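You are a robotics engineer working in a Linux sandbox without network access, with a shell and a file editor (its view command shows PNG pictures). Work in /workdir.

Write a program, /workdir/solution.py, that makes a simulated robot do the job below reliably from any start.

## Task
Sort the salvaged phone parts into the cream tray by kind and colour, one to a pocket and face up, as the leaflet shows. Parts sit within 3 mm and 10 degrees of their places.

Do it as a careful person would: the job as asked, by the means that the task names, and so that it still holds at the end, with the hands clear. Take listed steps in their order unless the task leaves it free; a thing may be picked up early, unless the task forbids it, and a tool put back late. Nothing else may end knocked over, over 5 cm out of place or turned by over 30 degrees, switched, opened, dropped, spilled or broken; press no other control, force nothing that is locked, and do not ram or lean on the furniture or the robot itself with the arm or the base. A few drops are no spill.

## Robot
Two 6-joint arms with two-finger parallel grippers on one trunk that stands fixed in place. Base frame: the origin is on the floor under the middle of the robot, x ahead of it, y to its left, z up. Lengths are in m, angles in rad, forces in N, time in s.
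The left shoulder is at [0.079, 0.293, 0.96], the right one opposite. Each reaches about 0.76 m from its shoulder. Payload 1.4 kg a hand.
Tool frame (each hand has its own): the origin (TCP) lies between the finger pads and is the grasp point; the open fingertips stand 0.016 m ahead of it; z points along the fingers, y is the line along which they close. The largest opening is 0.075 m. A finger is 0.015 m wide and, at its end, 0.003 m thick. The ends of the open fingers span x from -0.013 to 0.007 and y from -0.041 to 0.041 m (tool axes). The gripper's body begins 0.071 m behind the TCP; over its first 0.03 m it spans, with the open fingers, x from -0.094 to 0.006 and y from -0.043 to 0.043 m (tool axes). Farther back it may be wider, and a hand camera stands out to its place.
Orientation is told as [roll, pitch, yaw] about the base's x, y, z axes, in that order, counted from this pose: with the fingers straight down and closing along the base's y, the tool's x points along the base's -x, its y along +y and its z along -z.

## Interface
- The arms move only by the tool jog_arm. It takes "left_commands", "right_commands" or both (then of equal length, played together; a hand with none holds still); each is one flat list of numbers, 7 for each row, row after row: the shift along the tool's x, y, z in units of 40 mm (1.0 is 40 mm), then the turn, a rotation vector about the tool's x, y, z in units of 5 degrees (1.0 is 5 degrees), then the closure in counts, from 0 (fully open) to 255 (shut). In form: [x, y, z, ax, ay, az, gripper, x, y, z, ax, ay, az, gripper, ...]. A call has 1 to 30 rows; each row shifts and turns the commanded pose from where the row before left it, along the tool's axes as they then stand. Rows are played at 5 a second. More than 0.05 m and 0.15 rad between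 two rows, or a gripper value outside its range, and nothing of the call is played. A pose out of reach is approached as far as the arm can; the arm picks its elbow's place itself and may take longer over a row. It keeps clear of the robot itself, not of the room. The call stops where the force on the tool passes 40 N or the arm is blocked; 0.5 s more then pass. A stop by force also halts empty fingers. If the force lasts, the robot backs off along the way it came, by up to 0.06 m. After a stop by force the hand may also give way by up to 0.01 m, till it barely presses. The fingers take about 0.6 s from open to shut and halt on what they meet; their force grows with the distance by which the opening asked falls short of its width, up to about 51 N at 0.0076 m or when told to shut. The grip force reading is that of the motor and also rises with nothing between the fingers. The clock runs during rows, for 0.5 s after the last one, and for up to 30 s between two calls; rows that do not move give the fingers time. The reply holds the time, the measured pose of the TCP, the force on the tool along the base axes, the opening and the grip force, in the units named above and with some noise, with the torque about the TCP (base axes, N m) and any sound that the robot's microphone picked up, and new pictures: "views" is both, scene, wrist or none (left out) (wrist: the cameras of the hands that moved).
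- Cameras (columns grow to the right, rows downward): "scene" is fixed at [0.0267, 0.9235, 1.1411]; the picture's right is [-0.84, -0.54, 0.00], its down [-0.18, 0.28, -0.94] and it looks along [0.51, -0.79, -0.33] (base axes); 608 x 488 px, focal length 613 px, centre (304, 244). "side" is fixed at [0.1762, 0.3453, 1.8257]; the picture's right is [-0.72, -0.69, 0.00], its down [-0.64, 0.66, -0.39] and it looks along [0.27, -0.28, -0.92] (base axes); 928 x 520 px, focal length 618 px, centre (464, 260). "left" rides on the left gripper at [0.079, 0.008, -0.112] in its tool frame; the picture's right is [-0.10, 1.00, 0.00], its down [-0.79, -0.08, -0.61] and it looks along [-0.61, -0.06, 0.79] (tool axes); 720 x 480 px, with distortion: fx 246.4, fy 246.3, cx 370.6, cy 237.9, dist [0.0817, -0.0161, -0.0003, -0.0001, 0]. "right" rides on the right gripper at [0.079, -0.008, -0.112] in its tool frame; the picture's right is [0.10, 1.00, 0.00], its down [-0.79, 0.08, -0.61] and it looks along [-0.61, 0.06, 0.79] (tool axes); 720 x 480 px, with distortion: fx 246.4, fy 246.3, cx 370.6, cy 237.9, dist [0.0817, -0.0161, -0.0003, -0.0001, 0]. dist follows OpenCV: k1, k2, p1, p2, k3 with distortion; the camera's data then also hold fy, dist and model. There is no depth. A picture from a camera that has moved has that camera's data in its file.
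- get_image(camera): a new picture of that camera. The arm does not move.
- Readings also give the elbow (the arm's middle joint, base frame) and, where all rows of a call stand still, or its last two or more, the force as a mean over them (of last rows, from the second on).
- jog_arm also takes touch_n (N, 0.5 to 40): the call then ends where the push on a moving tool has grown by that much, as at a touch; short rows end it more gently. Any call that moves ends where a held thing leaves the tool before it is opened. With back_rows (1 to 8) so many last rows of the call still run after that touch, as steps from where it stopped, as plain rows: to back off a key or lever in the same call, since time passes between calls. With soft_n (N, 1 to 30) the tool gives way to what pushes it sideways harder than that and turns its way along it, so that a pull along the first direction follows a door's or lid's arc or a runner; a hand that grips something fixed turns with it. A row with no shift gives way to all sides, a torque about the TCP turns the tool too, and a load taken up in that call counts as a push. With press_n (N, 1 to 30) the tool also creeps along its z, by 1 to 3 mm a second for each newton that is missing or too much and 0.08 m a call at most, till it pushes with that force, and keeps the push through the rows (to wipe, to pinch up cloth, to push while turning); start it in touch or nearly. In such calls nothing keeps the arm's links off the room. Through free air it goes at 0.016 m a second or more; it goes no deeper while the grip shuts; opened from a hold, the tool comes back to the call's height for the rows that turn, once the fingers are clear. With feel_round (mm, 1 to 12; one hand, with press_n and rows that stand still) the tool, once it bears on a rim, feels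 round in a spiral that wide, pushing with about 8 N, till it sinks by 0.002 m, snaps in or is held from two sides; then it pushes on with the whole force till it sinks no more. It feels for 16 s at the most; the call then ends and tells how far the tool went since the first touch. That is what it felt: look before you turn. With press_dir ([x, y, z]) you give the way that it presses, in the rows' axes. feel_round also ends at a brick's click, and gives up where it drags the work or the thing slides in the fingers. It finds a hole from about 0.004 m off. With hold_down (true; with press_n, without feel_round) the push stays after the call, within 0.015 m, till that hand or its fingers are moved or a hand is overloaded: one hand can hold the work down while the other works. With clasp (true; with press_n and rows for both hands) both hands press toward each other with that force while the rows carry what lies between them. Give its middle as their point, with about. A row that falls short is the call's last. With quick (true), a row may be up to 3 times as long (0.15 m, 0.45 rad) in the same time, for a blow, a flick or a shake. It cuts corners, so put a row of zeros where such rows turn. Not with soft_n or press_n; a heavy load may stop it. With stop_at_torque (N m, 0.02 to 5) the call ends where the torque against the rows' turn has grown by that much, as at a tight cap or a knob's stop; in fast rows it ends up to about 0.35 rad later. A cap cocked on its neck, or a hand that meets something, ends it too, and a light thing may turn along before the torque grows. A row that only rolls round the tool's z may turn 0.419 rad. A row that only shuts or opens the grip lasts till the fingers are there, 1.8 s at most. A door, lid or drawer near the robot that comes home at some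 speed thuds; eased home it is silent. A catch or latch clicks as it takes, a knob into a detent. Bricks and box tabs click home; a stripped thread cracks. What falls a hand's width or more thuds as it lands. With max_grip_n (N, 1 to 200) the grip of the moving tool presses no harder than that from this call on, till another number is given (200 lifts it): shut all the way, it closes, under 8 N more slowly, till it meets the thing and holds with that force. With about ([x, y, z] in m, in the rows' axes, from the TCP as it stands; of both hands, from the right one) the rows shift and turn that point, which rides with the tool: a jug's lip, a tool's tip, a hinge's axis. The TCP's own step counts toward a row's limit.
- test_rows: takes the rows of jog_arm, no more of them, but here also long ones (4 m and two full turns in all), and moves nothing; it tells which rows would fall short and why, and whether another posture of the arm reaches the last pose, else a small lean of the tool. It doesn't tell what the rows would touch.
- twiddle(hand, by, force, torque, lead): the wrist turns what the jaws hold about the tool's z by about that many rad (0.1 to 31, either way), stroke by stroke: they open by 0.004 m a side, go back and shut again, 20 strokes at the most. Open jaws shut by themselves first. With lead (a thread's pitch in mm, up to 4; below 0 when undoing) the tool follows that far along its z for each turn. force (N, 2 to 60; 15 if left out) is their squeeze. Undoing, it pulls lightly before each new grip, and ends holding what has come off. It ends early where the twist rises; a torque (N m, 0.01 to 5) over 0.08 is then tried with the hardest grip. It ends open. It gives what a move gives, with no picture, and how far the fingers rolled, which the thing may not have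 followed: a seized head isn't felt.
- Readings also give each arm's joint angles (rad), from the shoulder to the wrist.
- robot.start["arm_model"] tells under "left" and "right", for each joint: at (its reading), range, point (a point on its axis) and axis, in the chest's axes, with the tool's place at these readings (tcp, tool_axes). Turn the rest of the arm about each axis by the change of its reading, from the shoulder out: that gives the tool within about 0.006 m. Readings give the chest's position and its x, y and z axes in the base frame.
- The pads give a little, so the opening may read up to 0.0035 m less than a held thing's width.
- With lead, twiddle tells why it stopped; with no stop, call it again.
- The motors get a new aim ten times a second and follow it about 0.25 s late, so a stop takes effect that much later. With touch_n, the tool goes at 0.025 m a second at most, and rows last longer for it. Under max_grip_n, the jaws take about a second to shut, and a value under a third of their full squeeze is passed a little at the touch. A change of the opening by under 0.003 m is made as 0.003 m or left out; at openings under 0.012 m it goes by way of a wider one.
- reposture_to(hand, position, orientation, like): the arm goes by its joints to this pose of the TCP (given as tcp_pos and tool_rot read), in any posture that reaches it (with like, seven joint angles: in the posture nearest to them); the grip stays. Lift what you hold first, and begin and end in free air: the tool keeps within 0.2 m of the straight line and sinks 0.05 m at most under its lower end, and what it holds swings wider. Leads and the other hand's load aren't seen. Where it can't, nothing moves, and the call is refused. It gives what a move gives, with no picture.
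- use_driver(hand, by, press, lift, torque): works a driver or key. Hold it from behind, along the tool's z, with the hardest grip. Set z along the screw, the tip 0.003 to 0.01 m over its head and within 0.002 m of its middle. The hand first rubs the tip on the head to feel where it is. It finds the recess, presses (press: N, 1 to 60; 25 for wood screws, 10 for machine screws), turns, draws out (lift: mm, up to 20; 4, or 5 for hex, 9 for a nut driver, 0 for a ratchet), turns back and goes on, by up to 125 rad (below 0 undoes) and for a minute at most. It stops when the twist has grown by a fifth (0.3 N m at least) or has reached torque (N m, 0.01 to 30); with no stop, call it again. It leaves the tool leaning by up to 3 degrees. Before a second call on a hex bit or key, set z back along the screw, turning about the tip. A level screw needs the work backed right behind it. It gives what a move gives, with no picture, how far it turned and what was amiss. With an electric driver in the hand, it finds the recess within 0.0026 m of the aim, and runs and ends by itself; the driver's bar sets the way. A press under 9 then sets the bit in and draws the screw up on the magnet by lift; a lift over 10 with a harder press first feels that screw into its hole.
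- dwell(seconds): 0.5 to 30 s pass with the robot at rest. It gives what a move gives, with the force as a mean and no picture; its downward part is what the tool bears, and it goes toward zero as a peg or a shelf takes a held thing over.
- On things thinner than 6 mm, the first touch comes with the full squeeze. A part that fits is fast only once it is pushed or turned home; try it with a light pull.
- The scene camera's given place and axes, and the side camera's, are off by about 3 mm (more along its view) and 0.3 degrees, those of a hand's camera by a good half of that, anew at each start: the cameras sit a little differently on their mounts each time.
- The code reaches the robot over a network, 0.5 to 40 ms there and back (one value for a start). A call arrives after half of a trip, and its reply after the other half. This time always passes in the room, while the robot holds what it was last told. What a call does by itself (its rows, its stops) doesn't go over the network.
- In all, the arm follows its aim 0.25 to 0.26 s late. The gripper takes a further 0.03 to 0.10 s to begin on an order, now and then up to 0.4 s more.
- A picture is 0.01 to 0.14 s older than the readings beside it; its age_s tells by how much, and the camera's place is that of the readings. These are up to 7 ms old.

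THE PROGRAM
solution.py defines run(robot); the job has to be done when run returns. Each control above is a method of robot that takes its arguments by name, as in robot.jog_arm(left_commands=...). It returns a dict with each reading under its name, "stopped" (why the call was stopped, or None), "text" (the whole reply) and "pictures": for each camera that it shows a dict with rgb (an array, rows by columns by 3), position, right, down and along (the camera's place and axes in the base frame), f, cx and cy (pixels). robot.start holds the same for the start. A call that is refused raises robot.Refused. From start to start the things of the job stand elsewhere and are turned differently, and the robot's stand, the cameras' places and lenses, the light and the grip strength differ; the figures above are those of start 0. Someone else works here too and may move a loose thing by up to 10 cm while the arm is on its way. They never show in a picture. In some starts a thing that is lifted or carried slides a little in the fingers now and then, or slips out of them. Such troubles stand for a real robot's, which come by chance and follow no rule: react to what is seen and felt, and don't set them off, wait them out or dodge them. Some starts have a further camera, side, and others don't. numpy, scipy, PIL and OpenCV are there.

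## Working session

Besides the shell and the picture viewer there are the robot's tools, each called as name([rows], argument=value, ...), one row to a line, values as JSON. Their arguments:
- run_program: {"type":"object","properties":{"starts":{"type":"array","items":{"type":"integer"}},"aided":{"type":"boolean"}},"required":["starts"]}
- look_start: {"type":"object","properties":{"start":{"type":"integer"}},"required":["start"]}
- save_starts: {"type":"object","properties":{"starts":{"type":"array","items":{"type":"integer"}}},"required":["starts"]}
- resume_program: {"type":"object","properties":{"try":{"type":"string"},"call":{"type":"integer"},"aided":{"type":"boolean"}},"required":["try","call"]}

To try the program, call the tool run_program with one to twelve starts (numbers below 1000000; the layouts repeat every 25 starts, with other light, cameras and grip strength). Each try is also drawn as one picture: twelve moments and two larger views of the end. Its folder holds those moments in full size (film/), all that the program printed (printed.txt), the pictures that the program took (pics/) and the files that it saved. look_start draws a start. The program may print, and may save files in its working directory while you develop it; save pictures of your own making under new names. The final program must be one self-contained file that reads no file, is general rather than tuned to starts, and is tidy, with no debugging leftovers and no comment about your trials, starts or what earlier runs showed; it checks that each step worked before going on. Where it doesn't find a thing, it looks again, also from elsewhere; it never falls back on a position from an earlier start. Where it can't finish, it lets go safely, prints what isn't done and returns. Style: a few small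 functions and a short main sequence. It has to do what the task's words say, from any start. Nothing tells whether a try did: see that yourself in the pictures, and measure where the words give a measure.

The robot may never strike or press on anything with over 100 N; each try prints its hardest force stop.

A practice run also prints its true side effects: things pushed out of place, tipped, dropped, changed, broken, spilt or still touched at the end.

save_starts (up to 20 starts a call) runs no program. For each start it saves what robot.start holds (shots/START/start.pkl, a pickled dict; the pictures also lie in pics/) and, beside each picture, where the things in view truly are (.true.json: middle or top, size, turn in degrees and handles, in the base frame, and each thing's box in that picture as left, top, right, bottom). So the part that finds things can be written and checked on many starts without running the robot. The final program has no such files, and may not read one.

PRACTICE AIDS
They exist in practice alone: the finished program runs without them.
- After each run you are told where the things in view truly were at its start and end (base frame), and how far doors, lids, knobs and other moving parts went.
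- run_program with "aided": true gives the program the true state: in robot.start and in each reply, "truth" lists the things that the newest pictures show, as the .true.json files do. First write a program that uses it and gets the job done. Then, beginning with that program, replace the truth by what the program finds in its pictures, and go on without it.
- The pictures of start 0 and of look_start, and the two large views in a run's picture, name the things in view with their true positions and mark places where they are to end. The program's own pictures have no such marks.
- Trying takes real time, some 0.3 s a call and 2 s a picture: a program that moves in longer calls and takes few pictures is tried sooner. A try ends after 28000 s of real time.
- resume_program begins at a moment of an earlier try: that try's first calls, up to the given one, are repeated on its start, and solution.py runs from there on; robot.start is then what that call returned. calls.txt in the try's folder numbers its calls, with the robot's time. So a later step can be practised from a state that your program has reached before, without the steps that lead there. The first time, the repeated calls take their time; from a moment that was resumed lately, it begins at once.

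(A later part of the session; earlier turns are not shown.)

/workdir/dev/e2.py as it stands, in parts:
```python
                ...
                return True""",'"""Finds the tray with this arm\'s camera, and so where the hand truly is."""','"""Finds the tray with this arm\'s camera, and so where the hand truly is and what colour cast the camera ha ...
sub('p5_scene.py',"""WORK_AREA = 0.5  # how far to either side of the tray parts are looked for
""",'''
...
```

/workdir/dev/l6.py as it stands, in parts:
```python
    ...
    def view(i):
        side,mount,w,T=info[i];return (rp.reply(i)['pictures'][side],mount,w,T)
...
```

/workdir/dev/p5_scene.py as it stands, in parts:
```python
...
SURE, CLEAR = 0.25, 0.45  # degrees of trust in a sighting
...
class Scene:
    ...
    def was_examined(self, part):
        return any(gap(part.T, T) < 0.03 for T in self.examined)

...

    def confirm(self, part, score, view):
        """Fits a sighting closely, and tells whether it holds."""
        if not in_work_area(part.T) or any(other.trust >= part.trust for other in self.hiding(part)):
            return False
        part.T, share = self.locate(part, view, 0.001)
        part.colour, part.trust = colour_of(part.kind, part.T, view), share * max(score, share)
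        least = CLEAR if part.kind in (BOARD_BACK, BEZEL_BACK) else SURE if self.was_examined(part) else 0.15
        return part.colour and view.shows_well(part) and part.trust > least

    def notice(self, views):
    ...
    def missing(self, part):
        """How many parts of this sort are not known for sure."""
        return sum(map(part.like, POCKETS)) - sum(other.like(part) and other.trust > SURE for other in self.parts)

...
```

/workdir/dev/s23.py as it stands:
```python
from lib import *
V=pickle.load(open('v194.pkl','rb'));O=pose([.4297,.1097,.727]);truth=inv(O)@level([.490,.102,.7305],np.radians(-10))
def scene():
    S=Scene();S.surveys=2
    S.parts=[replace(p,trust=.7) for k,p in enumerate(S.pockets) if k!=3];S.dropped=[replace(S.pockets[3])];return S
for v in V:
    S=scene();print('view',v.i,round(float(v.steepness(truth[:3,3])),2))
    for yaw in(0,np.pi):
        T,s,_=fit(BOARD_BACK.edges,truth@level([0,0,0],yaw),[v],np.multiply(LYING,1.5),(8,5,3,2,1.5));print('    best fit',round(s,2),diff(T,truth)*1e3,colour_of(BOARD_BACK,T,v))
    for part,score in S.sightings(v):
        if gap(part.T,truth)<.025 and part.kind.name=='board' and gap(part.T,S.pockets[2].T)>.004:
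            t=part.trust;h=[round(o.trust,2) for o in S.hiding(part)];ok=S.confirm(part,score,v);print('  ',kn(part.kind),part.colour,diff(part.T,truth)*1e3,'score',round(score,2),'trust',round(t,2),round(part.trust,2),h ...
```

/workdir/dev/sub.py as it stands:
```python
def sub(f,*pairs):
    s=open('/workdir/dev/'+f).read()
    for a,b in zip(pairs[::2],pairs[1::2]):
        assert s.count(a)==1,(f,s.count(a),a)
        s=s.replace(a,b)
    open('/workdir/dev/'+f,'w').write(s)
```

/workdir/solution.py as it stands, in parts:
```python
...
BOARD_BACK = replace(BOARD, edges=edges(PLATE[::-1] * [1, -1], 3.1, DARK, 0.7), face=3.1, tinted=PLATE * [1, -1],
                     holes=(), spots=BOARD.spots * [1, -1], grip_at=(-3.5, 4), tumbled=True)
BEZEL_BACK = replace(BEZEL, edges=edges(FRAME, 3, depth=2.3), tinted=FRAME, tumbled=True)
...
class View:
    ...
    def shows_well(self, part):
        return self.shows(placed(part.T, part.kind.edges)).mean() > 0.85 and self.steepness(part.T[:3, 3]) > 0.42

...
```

```bash
cd /workdir/dev; cat p7_moves.py
```

```text
# ---------------------------------------------------------------- looking

def rise(arm):
    """Lifts the hand clear of the things on the table."""
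    if (hovering(arm.T) - arm.T)[2, 3] < 0.008:
        return True
    if arm.joints(hovering(arm.T)) is None:
        return arm.step(np.array([0, -0.07, 0.02, 0, 0, 0]))
    return arm.go(hovering(arm.T))


def travel(arm, H):
    return rise(arm) and arm.go(hovering(H), 0.006)


def park(arm):
    if not arm.parked:
        rise(arm)
        arm.parked = arm.go(hand(arm.base + [0.3, 0.45 * arm.sign, 0.86]), 0.03)


def take_turn(arms, arm):
    """Gets the other arm out of the way."""
    for other in arms:
        if other is not arm:
            park(other)
    arm.parked = False


def observe(arm, scene):
    """A picture, placed by the tray if that is in sight. What the arm's errors can't explain is a shift of the tray."""
    view = arm.look()
    seen, share, H = arm.sight(view, scene.landmarks())
    if share is not None and share < FOUND and view.T[2, 3] > 0.07:
        T = refind_tray(view, scene.tray, scene.dark_patches(), scene.landmarks())
        if T is not None:
            seen, share, H = arm.sight(view.from_pose(scene.tray @ inv(T) @ view.T), scene.landmarks())
    if share is not None and share > FOUND:
        shift = flattened(arm.reckoned(view)) @ inv(flattened(seen))
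        slight = gap(shift @ scene.tray, scene.tray) < 0.012 and abs(heading(shift)) < 0.03
        if not (arm.learn(view, seen, H) or slight and arm.learn(view, seen, H, DRIFT)):
            scene.move_tray(shift @ scene.tray)
            seen = shift @ seen
        arm.adopt(view, seen, H)
        view.tray = scene.tray
    return view


def track(part, view, scene, *spreads):
    """Updates a part's pose from a close picture. False if it isn't there. Glare may hide its colour, not change it."""
    for spread in spreads:
        T, share = scene.locate(part, view, spread)
        colour = colour_of(part.kind, T, view)
        least = {MODULE: 0.42 if colour else 0.58, BEZEL_BACK: 0.22}.get(part.kind, 0.38)
        if share > least and colour in (part.colour, 'black', None):
            part.T, part.trust = T, share * 0.8
            return True
    return False


def calibrate(arm):
    """Finds the tray with this arm's camera, and so where the hand truly is and what its pictures need."""
    for x, y, z in ((0.42, 0.05 + 0.08 * arm.sign, 0.93), (0.40, 0.05, 0.86),
                    (0.36, 0.1 * arm.sign, 0.9), (0.46, 0.14 * arm.sign, 0.9)):
        arm.go(hand(arm.base + [x, y, z], 0, 0.15), 0.02)
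        view = arm.look()
        T = find_tray(view) if arm.find_fingers(view) else None
        if T is not None:
            view.T = inv(T) @ view.T
            seen, share, H = arm.sight(view, MARKS)
            if share and share > FOUND and arm.learn(view, seen, H):
                arm.corrections, arm.calibrated = (white_balance(view), sharpening(view)), True
                return True
    return False


def look_down(arm, scene, spots, yaw=0, height=0.06, slant=0):
    """Pictures from over these spots on the table, with the hand leaning by about slant."""
    views = []
    for x, y in spots:
        poses = [hovering(hand([max(x, arm.base[0] + 0.26), y, height], yaw, lean)) for lean in LEANS[LEANS >= 0]]
        H = min(poses, key=lambda H: arm.strain(H) + (1 + 4 * slant) * abs(norm(H[:2, 2]) - slant))
        if arm.strain(H) < np.inf and rise(arm):
            arm.opening = WIDE
            views += [observe(arm, scene)] if arm.go(H, 0.012) else []
    return views


def look_around(arms, scene, T, yaws, slant=0):
    """Close pictures of a place from several sides, taken as they are asked for."""
    arm = arms[int(T[1, 3] < -0.04)]
    take_turn(arms, arm)
    for yaw in yaws:
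        yield from look_down(arm, scene, [T[:2, 3]], yaw, 0.04 - 0.02 * slant, slant)


def examine(arms, scene, T):
    """Learns anew what lies at a place, and gives the pictures."""
    scene.forget(lambda part: gap(part.T, T) < 0.03)
    scene.examined.append(T)
    views = list(look_around(arms, scene, T, (0, 0.7, -0.7)))
    scene.notice(views)
    return views


def check_face(arms, scene, part):
    """A holder that may have been dropped lies face down unless a slanting picture shows its recess."""
    if part.kind is HOLDER and scene.was_dropped(part):
        views = look_around(arms, scene, part.T, (0, 0.8, -0.8, 1.5, -1.5), 0.55)
        if not any(shows_recess(view, part) for view in views):
            part.kind, part.trust = HOLDER_BACK, 1


def survey(arm, scene):
    """Looks over this arm's half of the table, each time from other places, for its mat and the parts."""
    shift, yaw = ((0, 0), (0.025, 0.6), (-0.025, -0.6))[scene.surveys % 3]
    rows = enumerate((0.03, 0.2, 0.36) if arm.sign > 0 else (-0.09, -0.26, -0.42))
    spots = [(x, y + shift) for k, y in rows
             for x in np.linspace(-0.17 - shift, 0.63 + arm.base[0] if k else 0.04, 4 if k else 3)[::(-1) ** k]]
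    views = look_down(arm, scene, spots, yaw)
    mat = find_mat(views)
    if mat is not None:
        scene.mats[arm.side] = mat
        scene.draw_ground()
    scene.notice(views)


def search_table(arms, scene):
    """Finds all loose parts anew."""
    scene.forget(lambda part: True)
    for arm in sorted(arms, key=lambda arm: arm.parked):
        take_turn(arms, arm)
        survey(arm, scene)
    scene.surveys += 1


def sits_well(scene, pocket, views):
    """Whether the nearest pictures of a pocket, taken together, show its part down on the floor."""
    views = [view for view in views if view.tray is scene.tray and view.shows_well(pocket)]
    views = sorted(views, key=lambda view: gap(view.T, pocket.T))[:4]
    if len(views) < 2:
        return False
    tilts = 0.09 * np.r_[np.eye(3)[:2], -np.eye(3)[:2]]
    starts = [pocket.T] + [pocket.T @ pose([0, 0, WALL / 2], turn(tilt)) for tilt in tilts]
    T, share, _ = max((fit(pocket.edges, T, views, LYING, (5, 3, 2, 1.5)) for T in starts), key=lambda f: f[1])
    highest = 0.0015 if pocket.kind is HOLDER else 0.001  # a holder looks a little higher than it is
    return share > 0.47 and replace(pocket, T=flattened(T)).fills(pocket) and T[2, 3] < highest


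def check_tray(arms, scene):
    """Looks at the seated parts again, closely if in doubt, and marks those that don't sit well."""
    views = []
    for arm in sorted(arms, key=lambda arm: arm.parked):
        take_turn(arms, arm)
        rows = (0.11, 0.02) if arm.sign > 0 else (-0.1,)
        spots = [apply(scene.tray, np.array([x, y, 0]))[:2] for y in rows for x in (-0.07, 0.04)]
        views += look_down(arm, scene, spots)
    verdicts = [(pocket, sits_well(scene, pocket, views)) for pocket in scene.pockets if scene.filling(pocket)]
    for pocket, well in verdicts:
        if not well:
            scene.parts.remove(scene.filling(pocket))
            well = sits_well(scene, pocket, views + examine(arms, scene, pocket.T))
        for part in [part for part in scene.parts if part.like(pocket) and gap(part.T, pocket.T) < 0.008]:
            part.perched = not well
            check_face(arms, scene, part)


# ---------------------------------------------------------------- moving parts

class Failed(Exception):
    """A step of a move did not work."""


def need(condition, trouble):
    if not condition:
        raise Failed(trouble)


def holding(grip):
    return grip.arm.opening == 0 and abs(grip.arm.width - grip.width + 0.001) < 0.003


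def in_hand(part, grip, view, guess):
    """The held part's pose in the tool's frame. It is looked for farther off if it seems to have slid."""
    view, fits = view.from_pose(grip.arm.mount), []
    for spread in (1, 4):
        sigma = np.array([0.001, 0.0005 / spread, 0.001, 0.015, 0.04, 0.015]) * spread
        fits.append(fit(part.edges, guess, [view], sigma, (5 * spread, 5, 3, 2, 1.5)))
    held, share, _ = fits[int(fits[1][1] > max(0.5, fits[0][1] + 0.08))]
    need(share > 0.22, 'it is not seen in the hand')
    return held


def squared(held):
    """A part's pose in the tool's frame after the fingers have centred it and turned it square to their pads."""
    side = max((held[:3, i] * s for i in (0, 1) for s in (1, -1)), key=lambda axis: axis[1])
    return pose(held[:3, 3] * [1, 0, 1], turn(np.cross(side, [0, 1, 0])) @ held[:3, :3])


def levelling(arm, H, held):
    """The hand's axes near H that bring a part which has pivoted between the pads as near level as the arm allows."""
    tilt = np.cross((H @ held)[:3, 2], [0, 0, 1]) @ H[:3, 1]
    poses = [H @ pose(TIP) @ pose(np.zeros(3), turn([0, share * tilt, 0])) @ pose(-TIP)
             for share in (1, 0.7, 0.4) if abs(tilt) > 0.15]
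    return next((T for T in poses if arm.strain(T) < np.inf), H)[:3, :3]


def find_under_hand(scene, part, grip, H):
    """Takes the hand over the pose H and finds the part in its picture."""
    need(travel(grip.arm, H), 'the hand did not get there')
    need(track(part, observe(grip.arm, scene), scene, 0.004, 0.008), 'it is not there')


def straddle(scene, part, grip, room):
    """Lowers the open fingers on both sides of a part, with a last look on the way."""
    arm = grip.arm
    for close in (False, True):
        if close and unit(apply(arm.T, CAMERA) - part.T[:3, 3]) @ part.T[:3, 2] > 0.45:
            track(part, observe(arm, scene), scene, 0.002)
        error = part.T[2, 3] - scene.height(part.T[:3, 3])
        if abs(error) < 0.004 and part.T[2, 2] > 0.997 and not scene.in_tray(part.T):
            part.T, arm.fix = raised(part.T, -error), raised(arm.fix, -error)
        _, H, lift, _ = grip.around(part.T, scene.heights(part), [room])
        above, within = (0.003 * (lift > 0), 0.0003 + room / 4) if close else (0.01, 0.003)
        need(arm.settle(raised(H, lift + above), within, 0.001 + above / 5), 'the hand did not settle')
    for _ in range(3 * (lift > 0)):
        arm.go(raised(H, lift - 0.002 * (not part.kind.tall)), tries=1)
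        if arm.miss(H)[2] + lift > -0.001:
            break


def pick(scene, part, grip):
    """Lifts a part and gives its pose in the hand."""
    arm = grip.arm
    _, H, _, room = grip.around(part.T, scene.heights(part), scene.rooms(part.T))
    arm.opening = grip.span + 2 * room
    find_under_hand(scene, part, grip, H)
    need(part in scene.loose() or scene.was_examined(part), 'it is in its pocket after all')
    straddle(scene, part, grip, room)
    held = squared(inv(arm.T) @ part.T)
    arm.shut()
    need(holding(grip), 'the fingers missed it')
    part.trust, part.perched = 0, False
    if scene.under_rim(part):
        need(arm.go(pose(scene.way_out(part)) @ raised(arm.T, 0.002)), 'it slipped')
    need(rise(arm), 'it slipped')
    return held


def hemmed_in(scene, part, grip):
    """Whether a module lies so close to higher things that the fingers can't get down beside it."""
    if not part.kind.tall or not scene.way_out(part).any():
        return False
    return grip.around(part.T, scene.heights(part), scene.rooms(part.T))[0] > HEMMED_IN


def draw_out(scene, part, grip):
    """Draws a module that the fingers can't get round toward open ground, their shut tips resting lightly on it."""
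    arm, shift = grip.arm, scene.way_out(part)
    arm.opening = grip.width + 0.01
    find_under_hand(scene, part, grip, grip.on(part.T))
    H = pose(-shift / 6) @ raised(grip.on(part.T), (part.kind.size[2] - part.kind.tips[0]) * MM)
    arm.shut()
    need(arm.settle(raised(H, 0.004), 0.001, 0.002), 'the hand did not settle')
    for share in np.arange(0, 3.1, 0.5):
        if gap(arm.T, H) < norm(shift):
            arm.go(pose(share * shift) @ raised(H, -0.0025), tries=1)
    rise(arm)
    arm.open(grip.width + 0.01)
    part.T = pose(shift / 2) @ part.T
    need(track(part, observe(arm, scene), scene, 0.004, 0.008), 'it is not where it was drawn')


def bring_over(scene, part, grip, goal):
    """Carries the held part over its goal, and gives a picture that shows the goal is still there."""
    arm, exact = grip.arm, goal in scene.pockets
    for higher in (0, 0.02, 0.04):
        H = raised(hovering(grip.on(goal.T)), higher)
        need(travel(arm, H) and holding(grip), 'it did not get there')
        view = observe(arm, scene)
        if not exact:
            need(any(gap(T, goal.T) < MM for T in free_rests(scene.heights(part))), 'its place has been taken')
        if not exact or view.tray is not None and gap(grip.on(goal.T), H) < 0.01:
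            return view
    raise Failed('the tray is not seen')


def lower(scene, part, grip, held, goal, R):
    """Brings the held part as low over its goal as the fingers can, with the hand's axes at R."""
    arm, exact, settled = grip.arm, goal in scene.pockets, True
    for attempt in range(6):
        above, within = 0.005 * (attempt == 0), 0.0009 + 0.0001 * attempt if exact else 0.005
        H = pose(goal.T[:3, 3] - R @ held[:3, 3], R)
        heights = np.maximum(scene.heights(part), WALL if exact else TABLE)
        lowest = apply(H @ held, np.c_[part.outline() * MM, np.zeros(24)])[:, 2].min() - goal.T[2, 3]
        H = raised(H, max(0.0025 - grip.headroom(heights, H, 0.004), 0.002 - lowest))
        if norm(arm.miss(H)[:2]) < within and abs(arm.miss(H)[2]) < (0.002 if exact else 0.003):
            return
        need(settled, 'the hand did not settle')
        settled = arm.settle(raised(H, above), 0.6 * within + above / 5, 0.0012 + above / 5)
        need(holding(grip), 'it slipped')
        if exact:
            observe(arm, scene)
    raise Failed('the hand did not settle')


def place(scene, part, grip, held, goal):
    """Sets the held part down at its goal, allowing for how it sits in the hand, and looks how it lies."""
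    arm = grip.arm
    held = in_hand(part, grip, bring_over(scene, part, grip, goal), held)
    R = levelling(arm, grip.on(goal.T), held)
    if R[:, 2] @ arm.T[:3, 2] < 0.995:
        need(travel(arm, pose(goal.T[:3, 3] - R @ held[:3, 3], R)), 'it did not get there')
    lower(scene, part, grip, held, goal, R)
    let_go(scene, part, arm, held)
    need(track(part, observe(arm, scene), scene, 0.004), 'it is not where it was put')


def let_go(scene, part, arm, held):
    part.T = flattened(arm.T @ held, scene.height((arm.T @ held)[:3, 3]))
    arm.open(0.007)
    rise(arm)


def put_down(scene, part, grip):
    """Lets go of what the hand holds as low as it can, at a free place if it can get to one."""
    arm, heights = grip.arm, scene.heights(part)
    poses = [grip.on(T @ level([0, 0, 0], yaw)) for T in free_rests(heights) for yaw in np.radians(range(0, 360, 30))]
    H = min(poses, default=arm.T,
            key=lambda H: arm.strain(hovering(H)) - 200 * grip.headroom(heights, H, 0.003) + 2 * gap(H, np.eye(4)))
    if arm.strain(hovering(H)) < np.inf and travel(arm, H):
        observe(arm, scene)
    arm.settle(raised(arm.T, 0.003 - grip.headroom(heights, arm.T, 0.003)), 0.005, 0.002)
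    let_go(scene, part, arm, inv(grip.on(np.eye(4))))


def give_up(scene, part, grip):
    """Frees the hand after a mishap, and notes its pose so that the next try goes another way."""
    arm = grip.arm
    arm.mishaps.append(arm.T)
    if arm.opening == 0:
        arm.shut()
        if part.trust == 0 and arm.width > 0.005:
            put_down(scene, part, grip)
        else:
            part.T = flattened(arm.T @ pose(TIP))
            arm.open(0.007)


# ---------------------------------------------------------------- the job

def carry(arms, scene, part, pocket):
    """Takes a part one move toward its pocket, or aside. After a mishap it lets go and finds out where things are."""
    check_face(arms, scene, part)
    first, last, goal = plan(arms, scene, part, pocket if part.T[2, 2] > 0.95 and not part.perched else None)
    origin = part.T
    try:
        need(first, 'no grip reaches it')
        take_turn(arms, first.arm)
        if hemmed_in(scene, part, first):
            draw_out(scene, part, first)
        elif part.kind.tumbled and goal is pocket:
            pick(scene, part, first)
            put_down(scene, part, last)
            find_again(arms, scene, part)
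        else:
            place(scene, part, last, pick(scene, part, first), goal)
    except Failed as trouble:
        print(f'Trouble with a {part}: {trouble}.')
        if first:
            give_up(scene, part, last)
        find_again(arms, scene, part)
    if not pocket and gap(part.T, origin) > 0.01:
        examine(arms, scene, origin)


def find_again(arms, scene, part):
    """Looks for a part where it was last, and failing that on the whole table."""
    if part in scene.loose():
        scene.parts.remove(part)
        scene.dropped.append(part)
        missing = scene.missing(part)
        examine(arms, scene, part.T)
        if scene.missing(part) >= max(missing, 1):
            search_table(arms, scene)


def fill(arms, scene, pocket):
    """Gets a part into this pocket, clearing the way for it and searching the table once if need be."""
    part, searched = None, False
    for _ in range(10):
        if scene.filling(pocket):
            return
        if part not in scene.loose():
            alike = [part for part in scene.loose() if part.like(pocket)]
            part = min(alike, key=lambda part: gap(part.T, pocket.T) - 20 * min(part.trust, 0.33), default=None)
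        if part and part.trust <= SURE:
            examine(arms, scene, part.T)
        elif other := scene.in_the_way(part, pocket) if part else pocket.kind is not MODULE and scene.cover():
            carry(arms, scene, other, None)
        elif part:
            on_another = part.touches(pocket, 0) and scene.missing(part) and scene.was_dropped(part)
            carry(arms, scene, part, None if on_another else pocket)
        elif not searched:
            search_table(arms, scene)
            searched = True


def get_bearings(arms, scene):
    """Has each arm find the tray and look over its half of the table. False if the tray is not found."""
    for arm in arms:
        take_turn(arms, arm)
        if not calibrate(arm):
            return False
        survey(arm, scene)
    scene.surveys += 1
    return True


def sort_parts(arms, scene):
    """Fills the pockets, known parts first, and checks them, again if need be. Gives the names of those wanting."""
    for _ in range(5):
        for pocket in sorted(scene.pockets, key=lambda pocket: not any(map(pocket.like, scene.loose()))):
            fill(arms, scene, pocket)
        check_tray(arms, scene)
        wanting = [str(pocket) for pocket in scene.pockets if not scene.filling(pocket)]
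        if not wanting:
            break
    return wanting


def run(robot):
    scene, arms = Scene(), [Arm(robot, side) for side in ('left', 'right')]
    if not get_bearings(arms, scene):
        print('Not done: the tray was not found, so no part was sorted.')
    elif wanting := sort_parts(arms, scene):
        print(f'Not done: no {", ".join(wanting)} in its pocket.')
    else:
        print('All parts are in their pockets.')
    for arm in arms:
        park(arm)
```

```bash
cd /workdir/dev; cat p6_plan.py; grep -n "def find_strays" -A45 p2_vision.py p3_tray.py | head -90; timeout 200 python s23.py
```

```text
# ---------------------------------------------------------------- choosing grips

HOVER = 0.03
HEMMED_IN, DETOUR = 5, 12  # the prices of a grip that would close above a module, and of a second rest on the way
LEANS = np.radians([-27, -20, -12, 0, 8, 16, 22, 27, 32, 36, 39, 43, 50])
PAD = np.array([(0.007 - u * (0.015 + 0.022 * t), 0, 0.016 - 0.001 * u - 0.029 * t)  # the end of a finger's pad
                for u in np.linspace(0, 1, 31) for t in np.linspace(0, 0.4, 25)])
SLIDES = np.array(sorted(range(-18, 19, 3), key=abs)) * MM  # how far off the gripping point a part may be taken
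RESTS = sorted(product((-0.155, -0.1, -0.03), np.arange(-0.36, 0.4, 0.035)),  # where parts may wait
               key=lambda p: abs(p[1]) + 2 * p[0])


@dataclass
class Grip:
    """A way to hold a part."""
    arm: Arm
    kind: Kind
    lean: float
    quarter: int  # quarter turns of the hand against the part
    skew: float = 0  # a further turn, which the part takes up as the fingers close

    @property
    def width(self):
        return self.kind.size[1 - self.quarter % 2] * MM

    @property
    def span(self):
        return self.width * (np.cos(self.skew) + abs(np.sin(self.skew)))

    @cached_property
    def footing(self):
        """The hand's pose with the middle of what its slanting tips touch at the origin, and half that length."""
        H = hand([0, 0, 0], 0, self.lean)
        x, _, z = apply(H, PAD).T
        touching = x[z < z.min() + (3 if self.kind.tall else 2.5) * MM]
        return pose([-(touching.min() + touching.max()) / 2, 0, -z.min()]) @ H, np.ptp(touching) / 2

    def on(self, T, slide=0):
        """The hand's pose on a part at T."""
        kind, across = self.kind, self.quarter % 2
        if T[2, 2] > (0.93 if kind.tall else 0.97):
            middle = np.array([0, 0, kind.size[2] * MM / 2])
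            T = level(apply(T, middle) - middle, heading(T))
        point = level(np.r_[kind.grip_at, 0] * np.eye(3)[across] * MM, self.quarter * np.pi / 2 + self.skew)
        return T @ point @ pose([slide, 0, kind.tips[0] * MM]) @ self.footing[0]

    def headroom(self, heights, H, room):
        """The least height of hand and camera over what lies under them, as the fingers close from room away."""
        t, u, v = np.meshgrid([0, 0.06, 0.15, 0.3, 0.5, 0.8], np.linspace(0, 1, 12), np.linspace(0, 1, 7))
        x, y = 0.008 - u * (0.017 + 0.022 * t), self.span / 2 + 0.001 + v * (room + 0.003 + 0.0055 * t)
        P = apply(H, np.vstack([np.stack([x, side * y, 0.016 - 0.03 * t], -1).reshape(-1, 3) for side in (1, -1)]))
        P = np.vstack([P, apply(H, BELLY), apply(H, CAMERA) + np.c_[disc(0.02), np.full(16, -0.016)]])
        return (P[:, 2] - heights[cells(P)]).min()

    def around(self, T, heights, rooms):
        """For picking a part up: a price, the hand's pose, how far things hold the hand up, and each finger's room."""
        best, farthest = (np.inf,), max(0.004, self.kind.flats[self.quarter % 2] * MM + self.footing[1] - 0.004)
        for slide, room in product(SLIDES[abs(SLIDES) < farthest], rooms):
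            price = 150 * (0.005 - room) + 100 * abs(slide) + (abs(slide) > 0.004)
            if price < best[0]:
                H = self.on(T, slide)
                lift = max(0, -self.headroom(heights, H, room))
                too_high = max(0, apply(inv(T) @ raised(H, lift), PAD)[:, 2].min() - self.kind.tips[1] * MM)
                price += 100 * lift + 1000 * too_high + 3 * (too_high > 0.0007)
                best = min(best, (price, H, lift, room), key=lambda option: option[0])
        return best


def hovering(H):
    """The pose over H in which the fingers are clear of everything and the camera has a fair view under them."""
    return raised(H, max(0, HOVER - apply(H, np.vstack([PAD, BELLY]))[:, 2].min(), 0.1 - apply(H, CAMERA)[2]))


def grips(arms, kind, T, surroundings=None, across=False, exact=False):
    """The grips with which a part can be set down at T or, given its surroundings, picked up there, with prices."""
    found, skews = {}, (0, -0.5, 0.5) if surroundings and kind in (MODULE, MODULE_BACK) else (0,)
    for arm, lean, quarter, skew in product(arms, LEANS, range(0, 4, 1 if across or kind.symmetry > 1 else 2), skews):
        grip = Grip(arm, kind, lean, quarter, skew)
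        H = grip.on(T)
        if (strain := arm.strain(H)) < np.inf and arm.strain(hovering(H)) < np.inf:
            key = arm, lean, quarter * (kind.symmetry == 1)
            price = lean ** 2 / 2 + 0.4 * (lean < 0) + (3 + 6 * exact) * max(0, lean - 0.62)
            price += 3 * (exact and lean > kind.steepest)
            price += strain + 0.1 * arm.parked + key[2] % 2 + 5 * abs(skew)
            if surroundings:
                face_on = unit(apply(hovering(H), CAMERA) - T[:3, 3]) @ T[:3, 2]
                askew = 20 * (H[:3, 1] @ T[:3, 2]) ** 2 + 12 * H[2, 1] ** 2
                price += grip.around(T, *surroundings)[0] + askew + 10 * max(0, 0.55 - face_on)
            found[key] = min(found.get(key, (np.inf,)), (price, grip), key=lambda f: f[0])
    return found


def cheapest(options):
    return min((price for price, _ in options.values()), default=np.inf)


def link(picks, places):
    """The cheapest way to carry a part: its price, and the grips as they stand to the part at the two ends."""
    ways = [(picks[key][0] + places[key][0], picks[key][1], places[key][1]) for key in picks if key in places]
    return min(ways, key=lambda way: way[0], default=(np.inf, None, None))


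def onward(picks, places):
    """The price of going on from a rest: in one move or, failing that, by way of a further rest."""
    detours = [DETOUR + pick + place for (pick, first), (place, last) in product(picks.values(), places.values())
               if first.arm is last.arm]
    return min([link(picks, places)[0], *detours])


def free_rests(heights):
    """Level places with room around them, on the table or a mat."""
    around = (np.c_[disc(0.034, n=60), np.zeros(60)] * np.linspace(0, 1, 12)[:, None, None]).reshape(-1, 3)
    grounds = [(p, heights[cells(around + [*p, 0])]) for p in RESTS]
    return [pose([*p, z[0]]) for p, z in grounds if np.ptp(z) < MM and z[0] < -2 * MM]


def turning_over(arms, kind):
    """The grips that let go a tumbled part taken with the greatest lean, so that it falls over onto its next side."""
    return {(arm, LEANS[-1], 0): (0, Grip(arm, kind, -0.65 if kind.tall else -0.92, 0)) for arm in arms}


def plan(arms, scene, part, pocket):
    """The next move toward a pocket, or aside if that is None: two grips, and the pocket or rest where it ends."""
    kind, heights = part.kind, scene.heights(part)
    here = heights, scene.rooms(part.T)
    across = kind.symmetry == 1 and cheapest(grips(arms, kind, part.T, here)) > 2.5
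    picks, places = grips(arms, kind, part.T, here, across), {}
    if pocket:
        places = turning_over(arms, kind) if kind.tumbled else grips(arms, kind, pocket.T, exact=True)
    best = *link(picks, places), pocket
    rests = [T for T in free_rests(heights) if gap(T, part.T) > 0.03 and (pocket or abs(T[1, 3]) > 0.07)]
    fair = max(3.5, 3 + cheapest(picks))
    for tried, rest in enumerate(sorted(rests, key=lambda T: 0 if pocket else gap(T, part.T) + T[0, 3])[:8]):
        if best[0] <= fair + tried:
            break
        for yaw in np.radians(range(0, 360 // kind.symmetry, 45)):
            spot = replace(part, T=rest @ level([0, 0, 0], yaw))
            there = grips(arms, kind, spot.T, (heights, scene.rooms(spot.T)) if kind.tumbled else None, across)
            price, *first = link(picks, there)
            price += onward(there, places) + 0.5 if pocket else 0
            best = min(best, (price, *first, spot), key=lambda way: way[0])
    return best[1:]
p2_vision.py:318:def find_strays(view, ground, sort, known):
p2_vision.py-319-    """Like find_parts, for a lost flat part: it is tried on the dark patches that the known outlines don't cover."""
p2_vision.py-320-    middle, logs, valid = view.chart
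p2_vision.py-321-    darkness, found = -logs.min(0), []
p2_vision.py-322-    for outline, T in known:
p2_vision.py-323-        paint(darkness, outline, pose(-middle) @ slid(T, view.T[:3, 3], middle[2]), np.median(darkness[valid]))
p2_vision.py-324-    for kind in (BOARD, BOARD_BACK) if sort.kind is BOARD else (sort.kind,):
p2_vision.py-325-        for T, score in islice(patches(view, ground, kind, darkness, 0.4), 2):
p2_vision.py-326-            part = Part(kind, sort.colour, T, score)
p2_vision.py-327-            turns = (0, 22, 45, 68) if kind is BEZEL else (-20, 0, 20, 160, 180, 200)
p2_vision.py-328-            part.T, share = best_turn(part, view, turns, np.multiply(LYING, 1.5), (10,))
p2_vision.py-329-            found += [(part, score)] if share > 0.22 else []
p2_vision.py-330-    return found
p2_vision.py-331-
p2_vision.py-332-
p2_vision.py-333-def find_mat(views):
p2_vision.py-334-    """The pose of the blue mat in these pictures, or None."""
p2_vision.py-335-    total, count = np.zeros(MAP), np.zeros(MAP)
p2_vision.py-336-    for view in views:
p2_vision.py-337-        img, valid = view.from_above([0, 0, MAT_TOP], MAP)
p2_vision.py-338-        total, count = total + valid * np.log((img[..., 2] + 12) / (img[..., 0] + 12)), count + valid
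p2_vision.py-339-    if not count.any():
p2_vision.py-340-        return None
p2_vision.py-341-    blueness = total / np.maximum(count, 1)
p2_vision.py-342-    blue = (blueness > np.percentile(blueness[count > 0], 35) + 0.3) & (count > 0)
p2_vision.py-343-    blue = cv2.morphologyEx(blue.T.astype(np.uint8), cv2.MORPH_OPEN, np.ones((9, 9)))
p2_vision.py-344-    for outline in cv2.findContours(blue, cv2.RETR_EXTERNAL, cv2.CHAIN_APPROX_SIMPLE)[0]:
p2_vision.py-345-        a, b, c, _ = sorted((cv2.boxPoints(cv2.minAreaRect(outline)) - np.array(MAP) // 2) * MM, key=lambda p: p[0])
p2_vision.py-346-        if abs(norm(a - b) - 0.19) < 0.012 and norm(c - a) > 0.22:
p2_vision.py-347-            yaw = np.arctan((a - b)[0] / (b - a)[1])
p2_vision.py-348-            return level([*(a + b) / 2, 0], yaw) @ pose([0.16, 0, 0])
view 1030 0.91
    best fit 0.34 [  3.    0.1  -0.6 -50.  176.2  35.3] green
    best fit 0.54 [  -0.2    0.7    0.    15.1   31.  3134.5] green
   board_back green [   0.6    0.3   -1.6  -14.    42.1 3129.7] score 0.52 trust 0.26 0.26 [0.7] False
   board green [   2.9   -0.3   -0.4    1.8   -1.2 3107.5] score 0.54 trust 0.54 0.12 [] False
   board_back green [   0.     0.6   -0.4   -0.6   14.3 3139.1] score 0.72 trust 0.72 0.38 [] False
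view 1058 0.66
    best fit 0.32 [   1.3   -0.5    3.7  152.  -101.3   24. ] green
    best fit 0.52 [   -1.     -0.7     0.3   -33.6    49.3 -3138. ] green
   board green [   6.8   10.4   -2.7  -21.8  -49.8 -299.6] score 0.44 trust 0.12 0.12 [0.7] False
   board green [    9.2     2.5    -0.4     1.7    10.9 -2710.7] score 0.54 trust 0.54 0.17 [] True
   board green [  6.5   0.6  -0.4   5.9  -1.1 126.9] score 0.53 trust 0.53 0.16 [] True
   board_back green [  -0.3    0.2   -0.4   -4.7  -16.8 3139.8] score 0.67 trust 0.67 0.33 [] False
view 1083 0.53
    best fit 0.34 [ 4.2  0.1  1.7 -5.9 -4.4 24.3] green
    best fit 0.47 [  -1.1    1.    -0.8 -157.5   67.7 3090.5] green
   board_back green [   -4.8    -9.2     0.2     3.5   -18.6 -1536.6] score 0.51 trust 0.2 0.16 [] False
   board green [  22.2   -5.2   -3.3   53.9   35.9 -640.9] score 0.43 trust 0.13 0.13 [0.7] False
   board green [ 11.7  -0.4  -0.3 -19.1 -23.   45. ] score 0.55 trust 0.55 0.12 [] False
   board_back green [   -1.      0.8    -0.5    21.9   -19.3 -3130.2] score 0.68 trust 0.68 0.27 [] False
view 1086 0.89
    best fit 0.36 [  2.2   0.1   0.8   5.9 187.  109.7] green
    best fit 0.59 [  -0.5    0.7    0.1   -3.3   12.3 3134.2] green
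   board_back green [    0.4     1.3    -2.      4.8    43.1 -3132.4] score 0.56 trust 0.31 0.31 [0.7] False
   board green [   2.8    0.9   -0.3    4.4   -6.5 -128.3] score 0.56 trust 0.56 0.13 [] False
   board_back green [  -0.3    0.9   -0.5    1.9   -2.9 3139.9] score 0.69 trust 0.69 0.39 [] False
view 1088 0.85
    best fit 0.25 [  3.5   1.   -1.1 -23.8 139.3 209.7] green
    best fit 0.49 [   -0.4     1.4     0.8   100.8    32.  -3118.5] green
   board green [  6.9  -1.3  -0.7   6.5  -2.4 166.6] score 0.56 trust 0.56 0.19 [] True
   board_back green [  -0.3    0.9   -0.6   -5.7   -5.2 3137.9] score 0.71 trust 0.71 0.34 [] False
view 1092 0.76
    best fit 0.3 [  0.1  -1.6  -1.1 117.   61.3 -70.3] green
    best fit 0.48 [  -0.8    2.8    0.5   69.   137.4 3080.5] green
   board green [    9.6     6.9    -0.4     1.    -17.5 -2687.1] score 0.56 trust 0.56 0.17 [] True
   board green [    0.6    -1.8    -0.6    -4.1    17.6 -3101.9] score 0.53 trust 0.53 0.15 [] True
   board_back green [  -0.2    0.8   -0.5   -4.    16.2 3132. ] score 0.69 trust 0.69 0.32 [] False
view 1094 0.68
    best fit 0.46 [  1.7   1.2   0.3 -61.9  99.7 137.8] green
    best fit 0.58 [  -1.6    1.3   -0.2  -64.7   22.1 3134.6] green
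   board_back green [   0.4    0.8   -2.1  -69.5   25.3 3132. ] score 0.52 trust 0.29 0.29 [0.7] False
   board_back green [    1.6    -4.5    -3.6     2.3   -54.7 -1662.9] score 0.52 trust 0.18 0.18 [0.7] False
   board green [   4.3   -5.4   -3.1    4.   -47.7 1740.2] score 0.5 trust 0.15 0.15 [0.7] False
   board green [   4.7    8.5   -3.1    5.4  -12.1 2691.5] score 0.42 trust 0.12 0.12 [0.7] False
   board black [ -26.8  -10.1    2.6  134.7  102.3 1662.4] score 0.39 trust 0.11 0.09 [] False
   board green [   -1.8    -0.3    -0.5     0.8    -1.6 -2936.8] score 0.59 trust 0.59 0.17 [] True
   board_back green [  -1.4    1.3   -0.3  -22.2    8.9 3137.1] score 0.69 trust 0.69 0.38 [] False
view 1096 0.88
    best fit 0.34 [  2.9   1.2   0.3 -49.1 175.9 192.7] green
    best fit 0.58 [  -0.8    1.2    0.8   -7.8    8.6 3132.8] green
   board_back green [   0.4    0.7   -1.6  -24.8   40.1 3123.6] score 0.52 trust 0.28 0.28 [0.7] False
   board green [  6.9  -0.7  -0.5   1.7  -4.  185.9] score 0.56 trust 0.56 0.16 [] True
   board_back green [  -0.3    0.9   -0.3   -4.9    8.5 3133.5] score 0.7 trust 0.7 0.39 [] False
view 1101 0.66
    best fit 0.4 [ 1.2 -1.1  0.7 29.1 37.1 -5.9] green
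    best fit 0.52 [  -1.7   -0.5    0.5  -35.   -38.7 3128.4] green
   board green [   3.6    1.    -0.4   -8.3  -33.1 3058.8] score 0.54 trust 0.54 0.12 [] False
   board green [  6.6   0.9  -0.6   7.   -6.9 147.6] score 0.53 trust 0.53 0.15 [] False
   board_back green [  -1.     0.2   -0.3  -15.9  -25.7 3128.3] score 0.66 trust 0.66 0.33 [] False
view 1105 0.69
    best fit 0.39 [  1.2  -0.6   1.4  16.1 146.  213.3] green
    best fit 0.61 [  -2.2    0.     0.9  -42.2  -15.5 3123.8] green
   board_back green [    1.5    -9.1    -4.7    10.3   -16.  -1603.4] score 0.5 trust 0.14 0.14 [0.7] False
   board green [   5.     8.2   -2.7   34.4  -43.6 -798.5] score 0.43 trust 0.12 0.12 [0.7] False
   board green [  7.2   0.8  -0.3   6.1  -8.1 212.5] score 0.54 trust 0.54 0.14 [] False
   board_back green [  -1.4    0.4    0.1  -20.   -18.7 3124.8] score 0.67 trust 0.67 0.39 [] False
view 1107 0.83
    best fit 0.34 [  1.8  -0.1  -0.4  27.  153.3   8.7] green
    best fit 0.54 [  -1.1    0.     0.9  -34.2   25.  3129.9] green
   board green [   3.4    0.8   -0.1  -12.   -29.8 3044.9] score 0.56 trust 0.56 0.15 [] False
   board_back green [  -0.5    0.5   -0.4    1.4   -6.1 3137.6] score 0.71 trust 0.71 0.36 [] False
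view 1135 0.84
    best fit 0.37 [  3.2   0.7  -0.4 -53.5 161.4 174.7] green
    best fit 0.58 [  -0.4    0.8   -0.3  -11.1  -12.4 3135.6] green
   board_back green [   0.7   -0.2   -2.4  -26.7   15.4 3130. ] score 0.53 trust 0.3 0.3 [0.7] False
   board green [   4.3   -5.    -1.8  -47.7  -19.7 1732.6] score 0.5 trust 0.14 0.14 [0.7] False
   board green [  6.5  -0.9  -0.3  -7.3  -5.1 176.7] score 0.56 trust 0.56 0.18 [] True
   board_back green [  -0.4    0.8   -0.4   -0.6    2.7 3133.2] score 0.72 trust 0.72 0.42 [] False
```

```bash
cd /workdir/dev; python - <<'E'
from sub import sub
sub('p5_scene.py', '''    def confirm(self, part, score, view):
''', '''    def least_trust(self, part):
        """How good a sighting must be. A part's back must show clearly, but for a board's that is hard to find."""
        if part.kind is BOARD_BACK and self.surveys > 1 and self.missing(part):
            return 0.33
        return CLEAR if part.kind in (BOARD_BACK, BEZEL_BACK) else SURE if self.was_examined(part) else 0.15

    def confirm(self, part, score, view):
''', '''        least = CLEAR if part.kind in (BOARD_BACK, BEZEL_BACK) else SURE if self.was_examined(part) else 0.15
        return part.colour and view.shows_well(part) and part.trust > least
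''', '''        return part.colour and view.shows_well(part) and part.trust > self.least_trust(part)
''')
sub('p5_scene.py', "A part's back must show clearly, but for a board's that is hard to find.", "A part's back must show clearly; less so for a board that a search missed.")
E
grep -n "least_trust" -A3 p5_scene.py; timeout 200 python s23.py | grep board_back | grep True
cat p[0-9]_*.py > ../solution.py; python -m py_compile ../solution.py; awk 'length>120' ../solution.py; wc -l ../solution.py; mkdir -p bak/v22; cp p[0-9]_*.py bak/v22/; cp ../solution.py bak/v22/solution_final.py; python -m pyflakes ../solution.py 2>/dev/null
```

```text
79:    def least_trust(self, part):
80-        """How good a sighting must be. A part's back must show clearly; less so for a board that a search missed."""
81-        if part.kind is BOARD_BACK and self.surveys > 1 and self.missing(part):
82-            return 0.33
--
91:        return part.colour and view.shows_well(part) and part.trust > self.least_trust(part)
92-
93-    def notice(self, views):
94-        """Adds the parts that these pictures show."""
   board_back green [   0.     0.6   -0.4   -0.6   14.3 3139.1] score 0.72 trust 0.72 0.38 [] True
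   board_back green [  -0.3    0.2   -0.4   -4.7  -16.8 3139.8] score 0.67 trust 0.67 0.33 [] True
   board_back green [  -0.3    0.9   -0.5    1.9   -2.9 3139.9] score 0.69 trust 0.69 0.39 [] True
   board_back green [  -0.3    0.9   -0.6   -5.7   -5.2 3137.9] score 0.71 trust 0.71 0.34 [] True
   board_back green [  -1.4    1.3   -0.3  -22.2    8.9 3137.1] score 0.69 trust 0.69 0.38 [] True
   board_back green [  -0.3    0.9   -0.3   -4.9    8.5 3133.5] score 0.7 trust 0.7 0.39 [] True
   board_back green [  -1.4    0.4    0.1  -20.   -18.7 3124.8] score 0.67 trust 0.67 0.39 [] True
   board_back green [  -0.5    0.5   -0.4    1.4   -6.1 3137.6] score 0.71 trust 0.71 0.36 [] True
   board_back green [  -0.4    0.8   -0.4   -0.6    2.7 3133.2] score 0.72 trust 0.72 0.42 [] True
1717 ../solution.py
```

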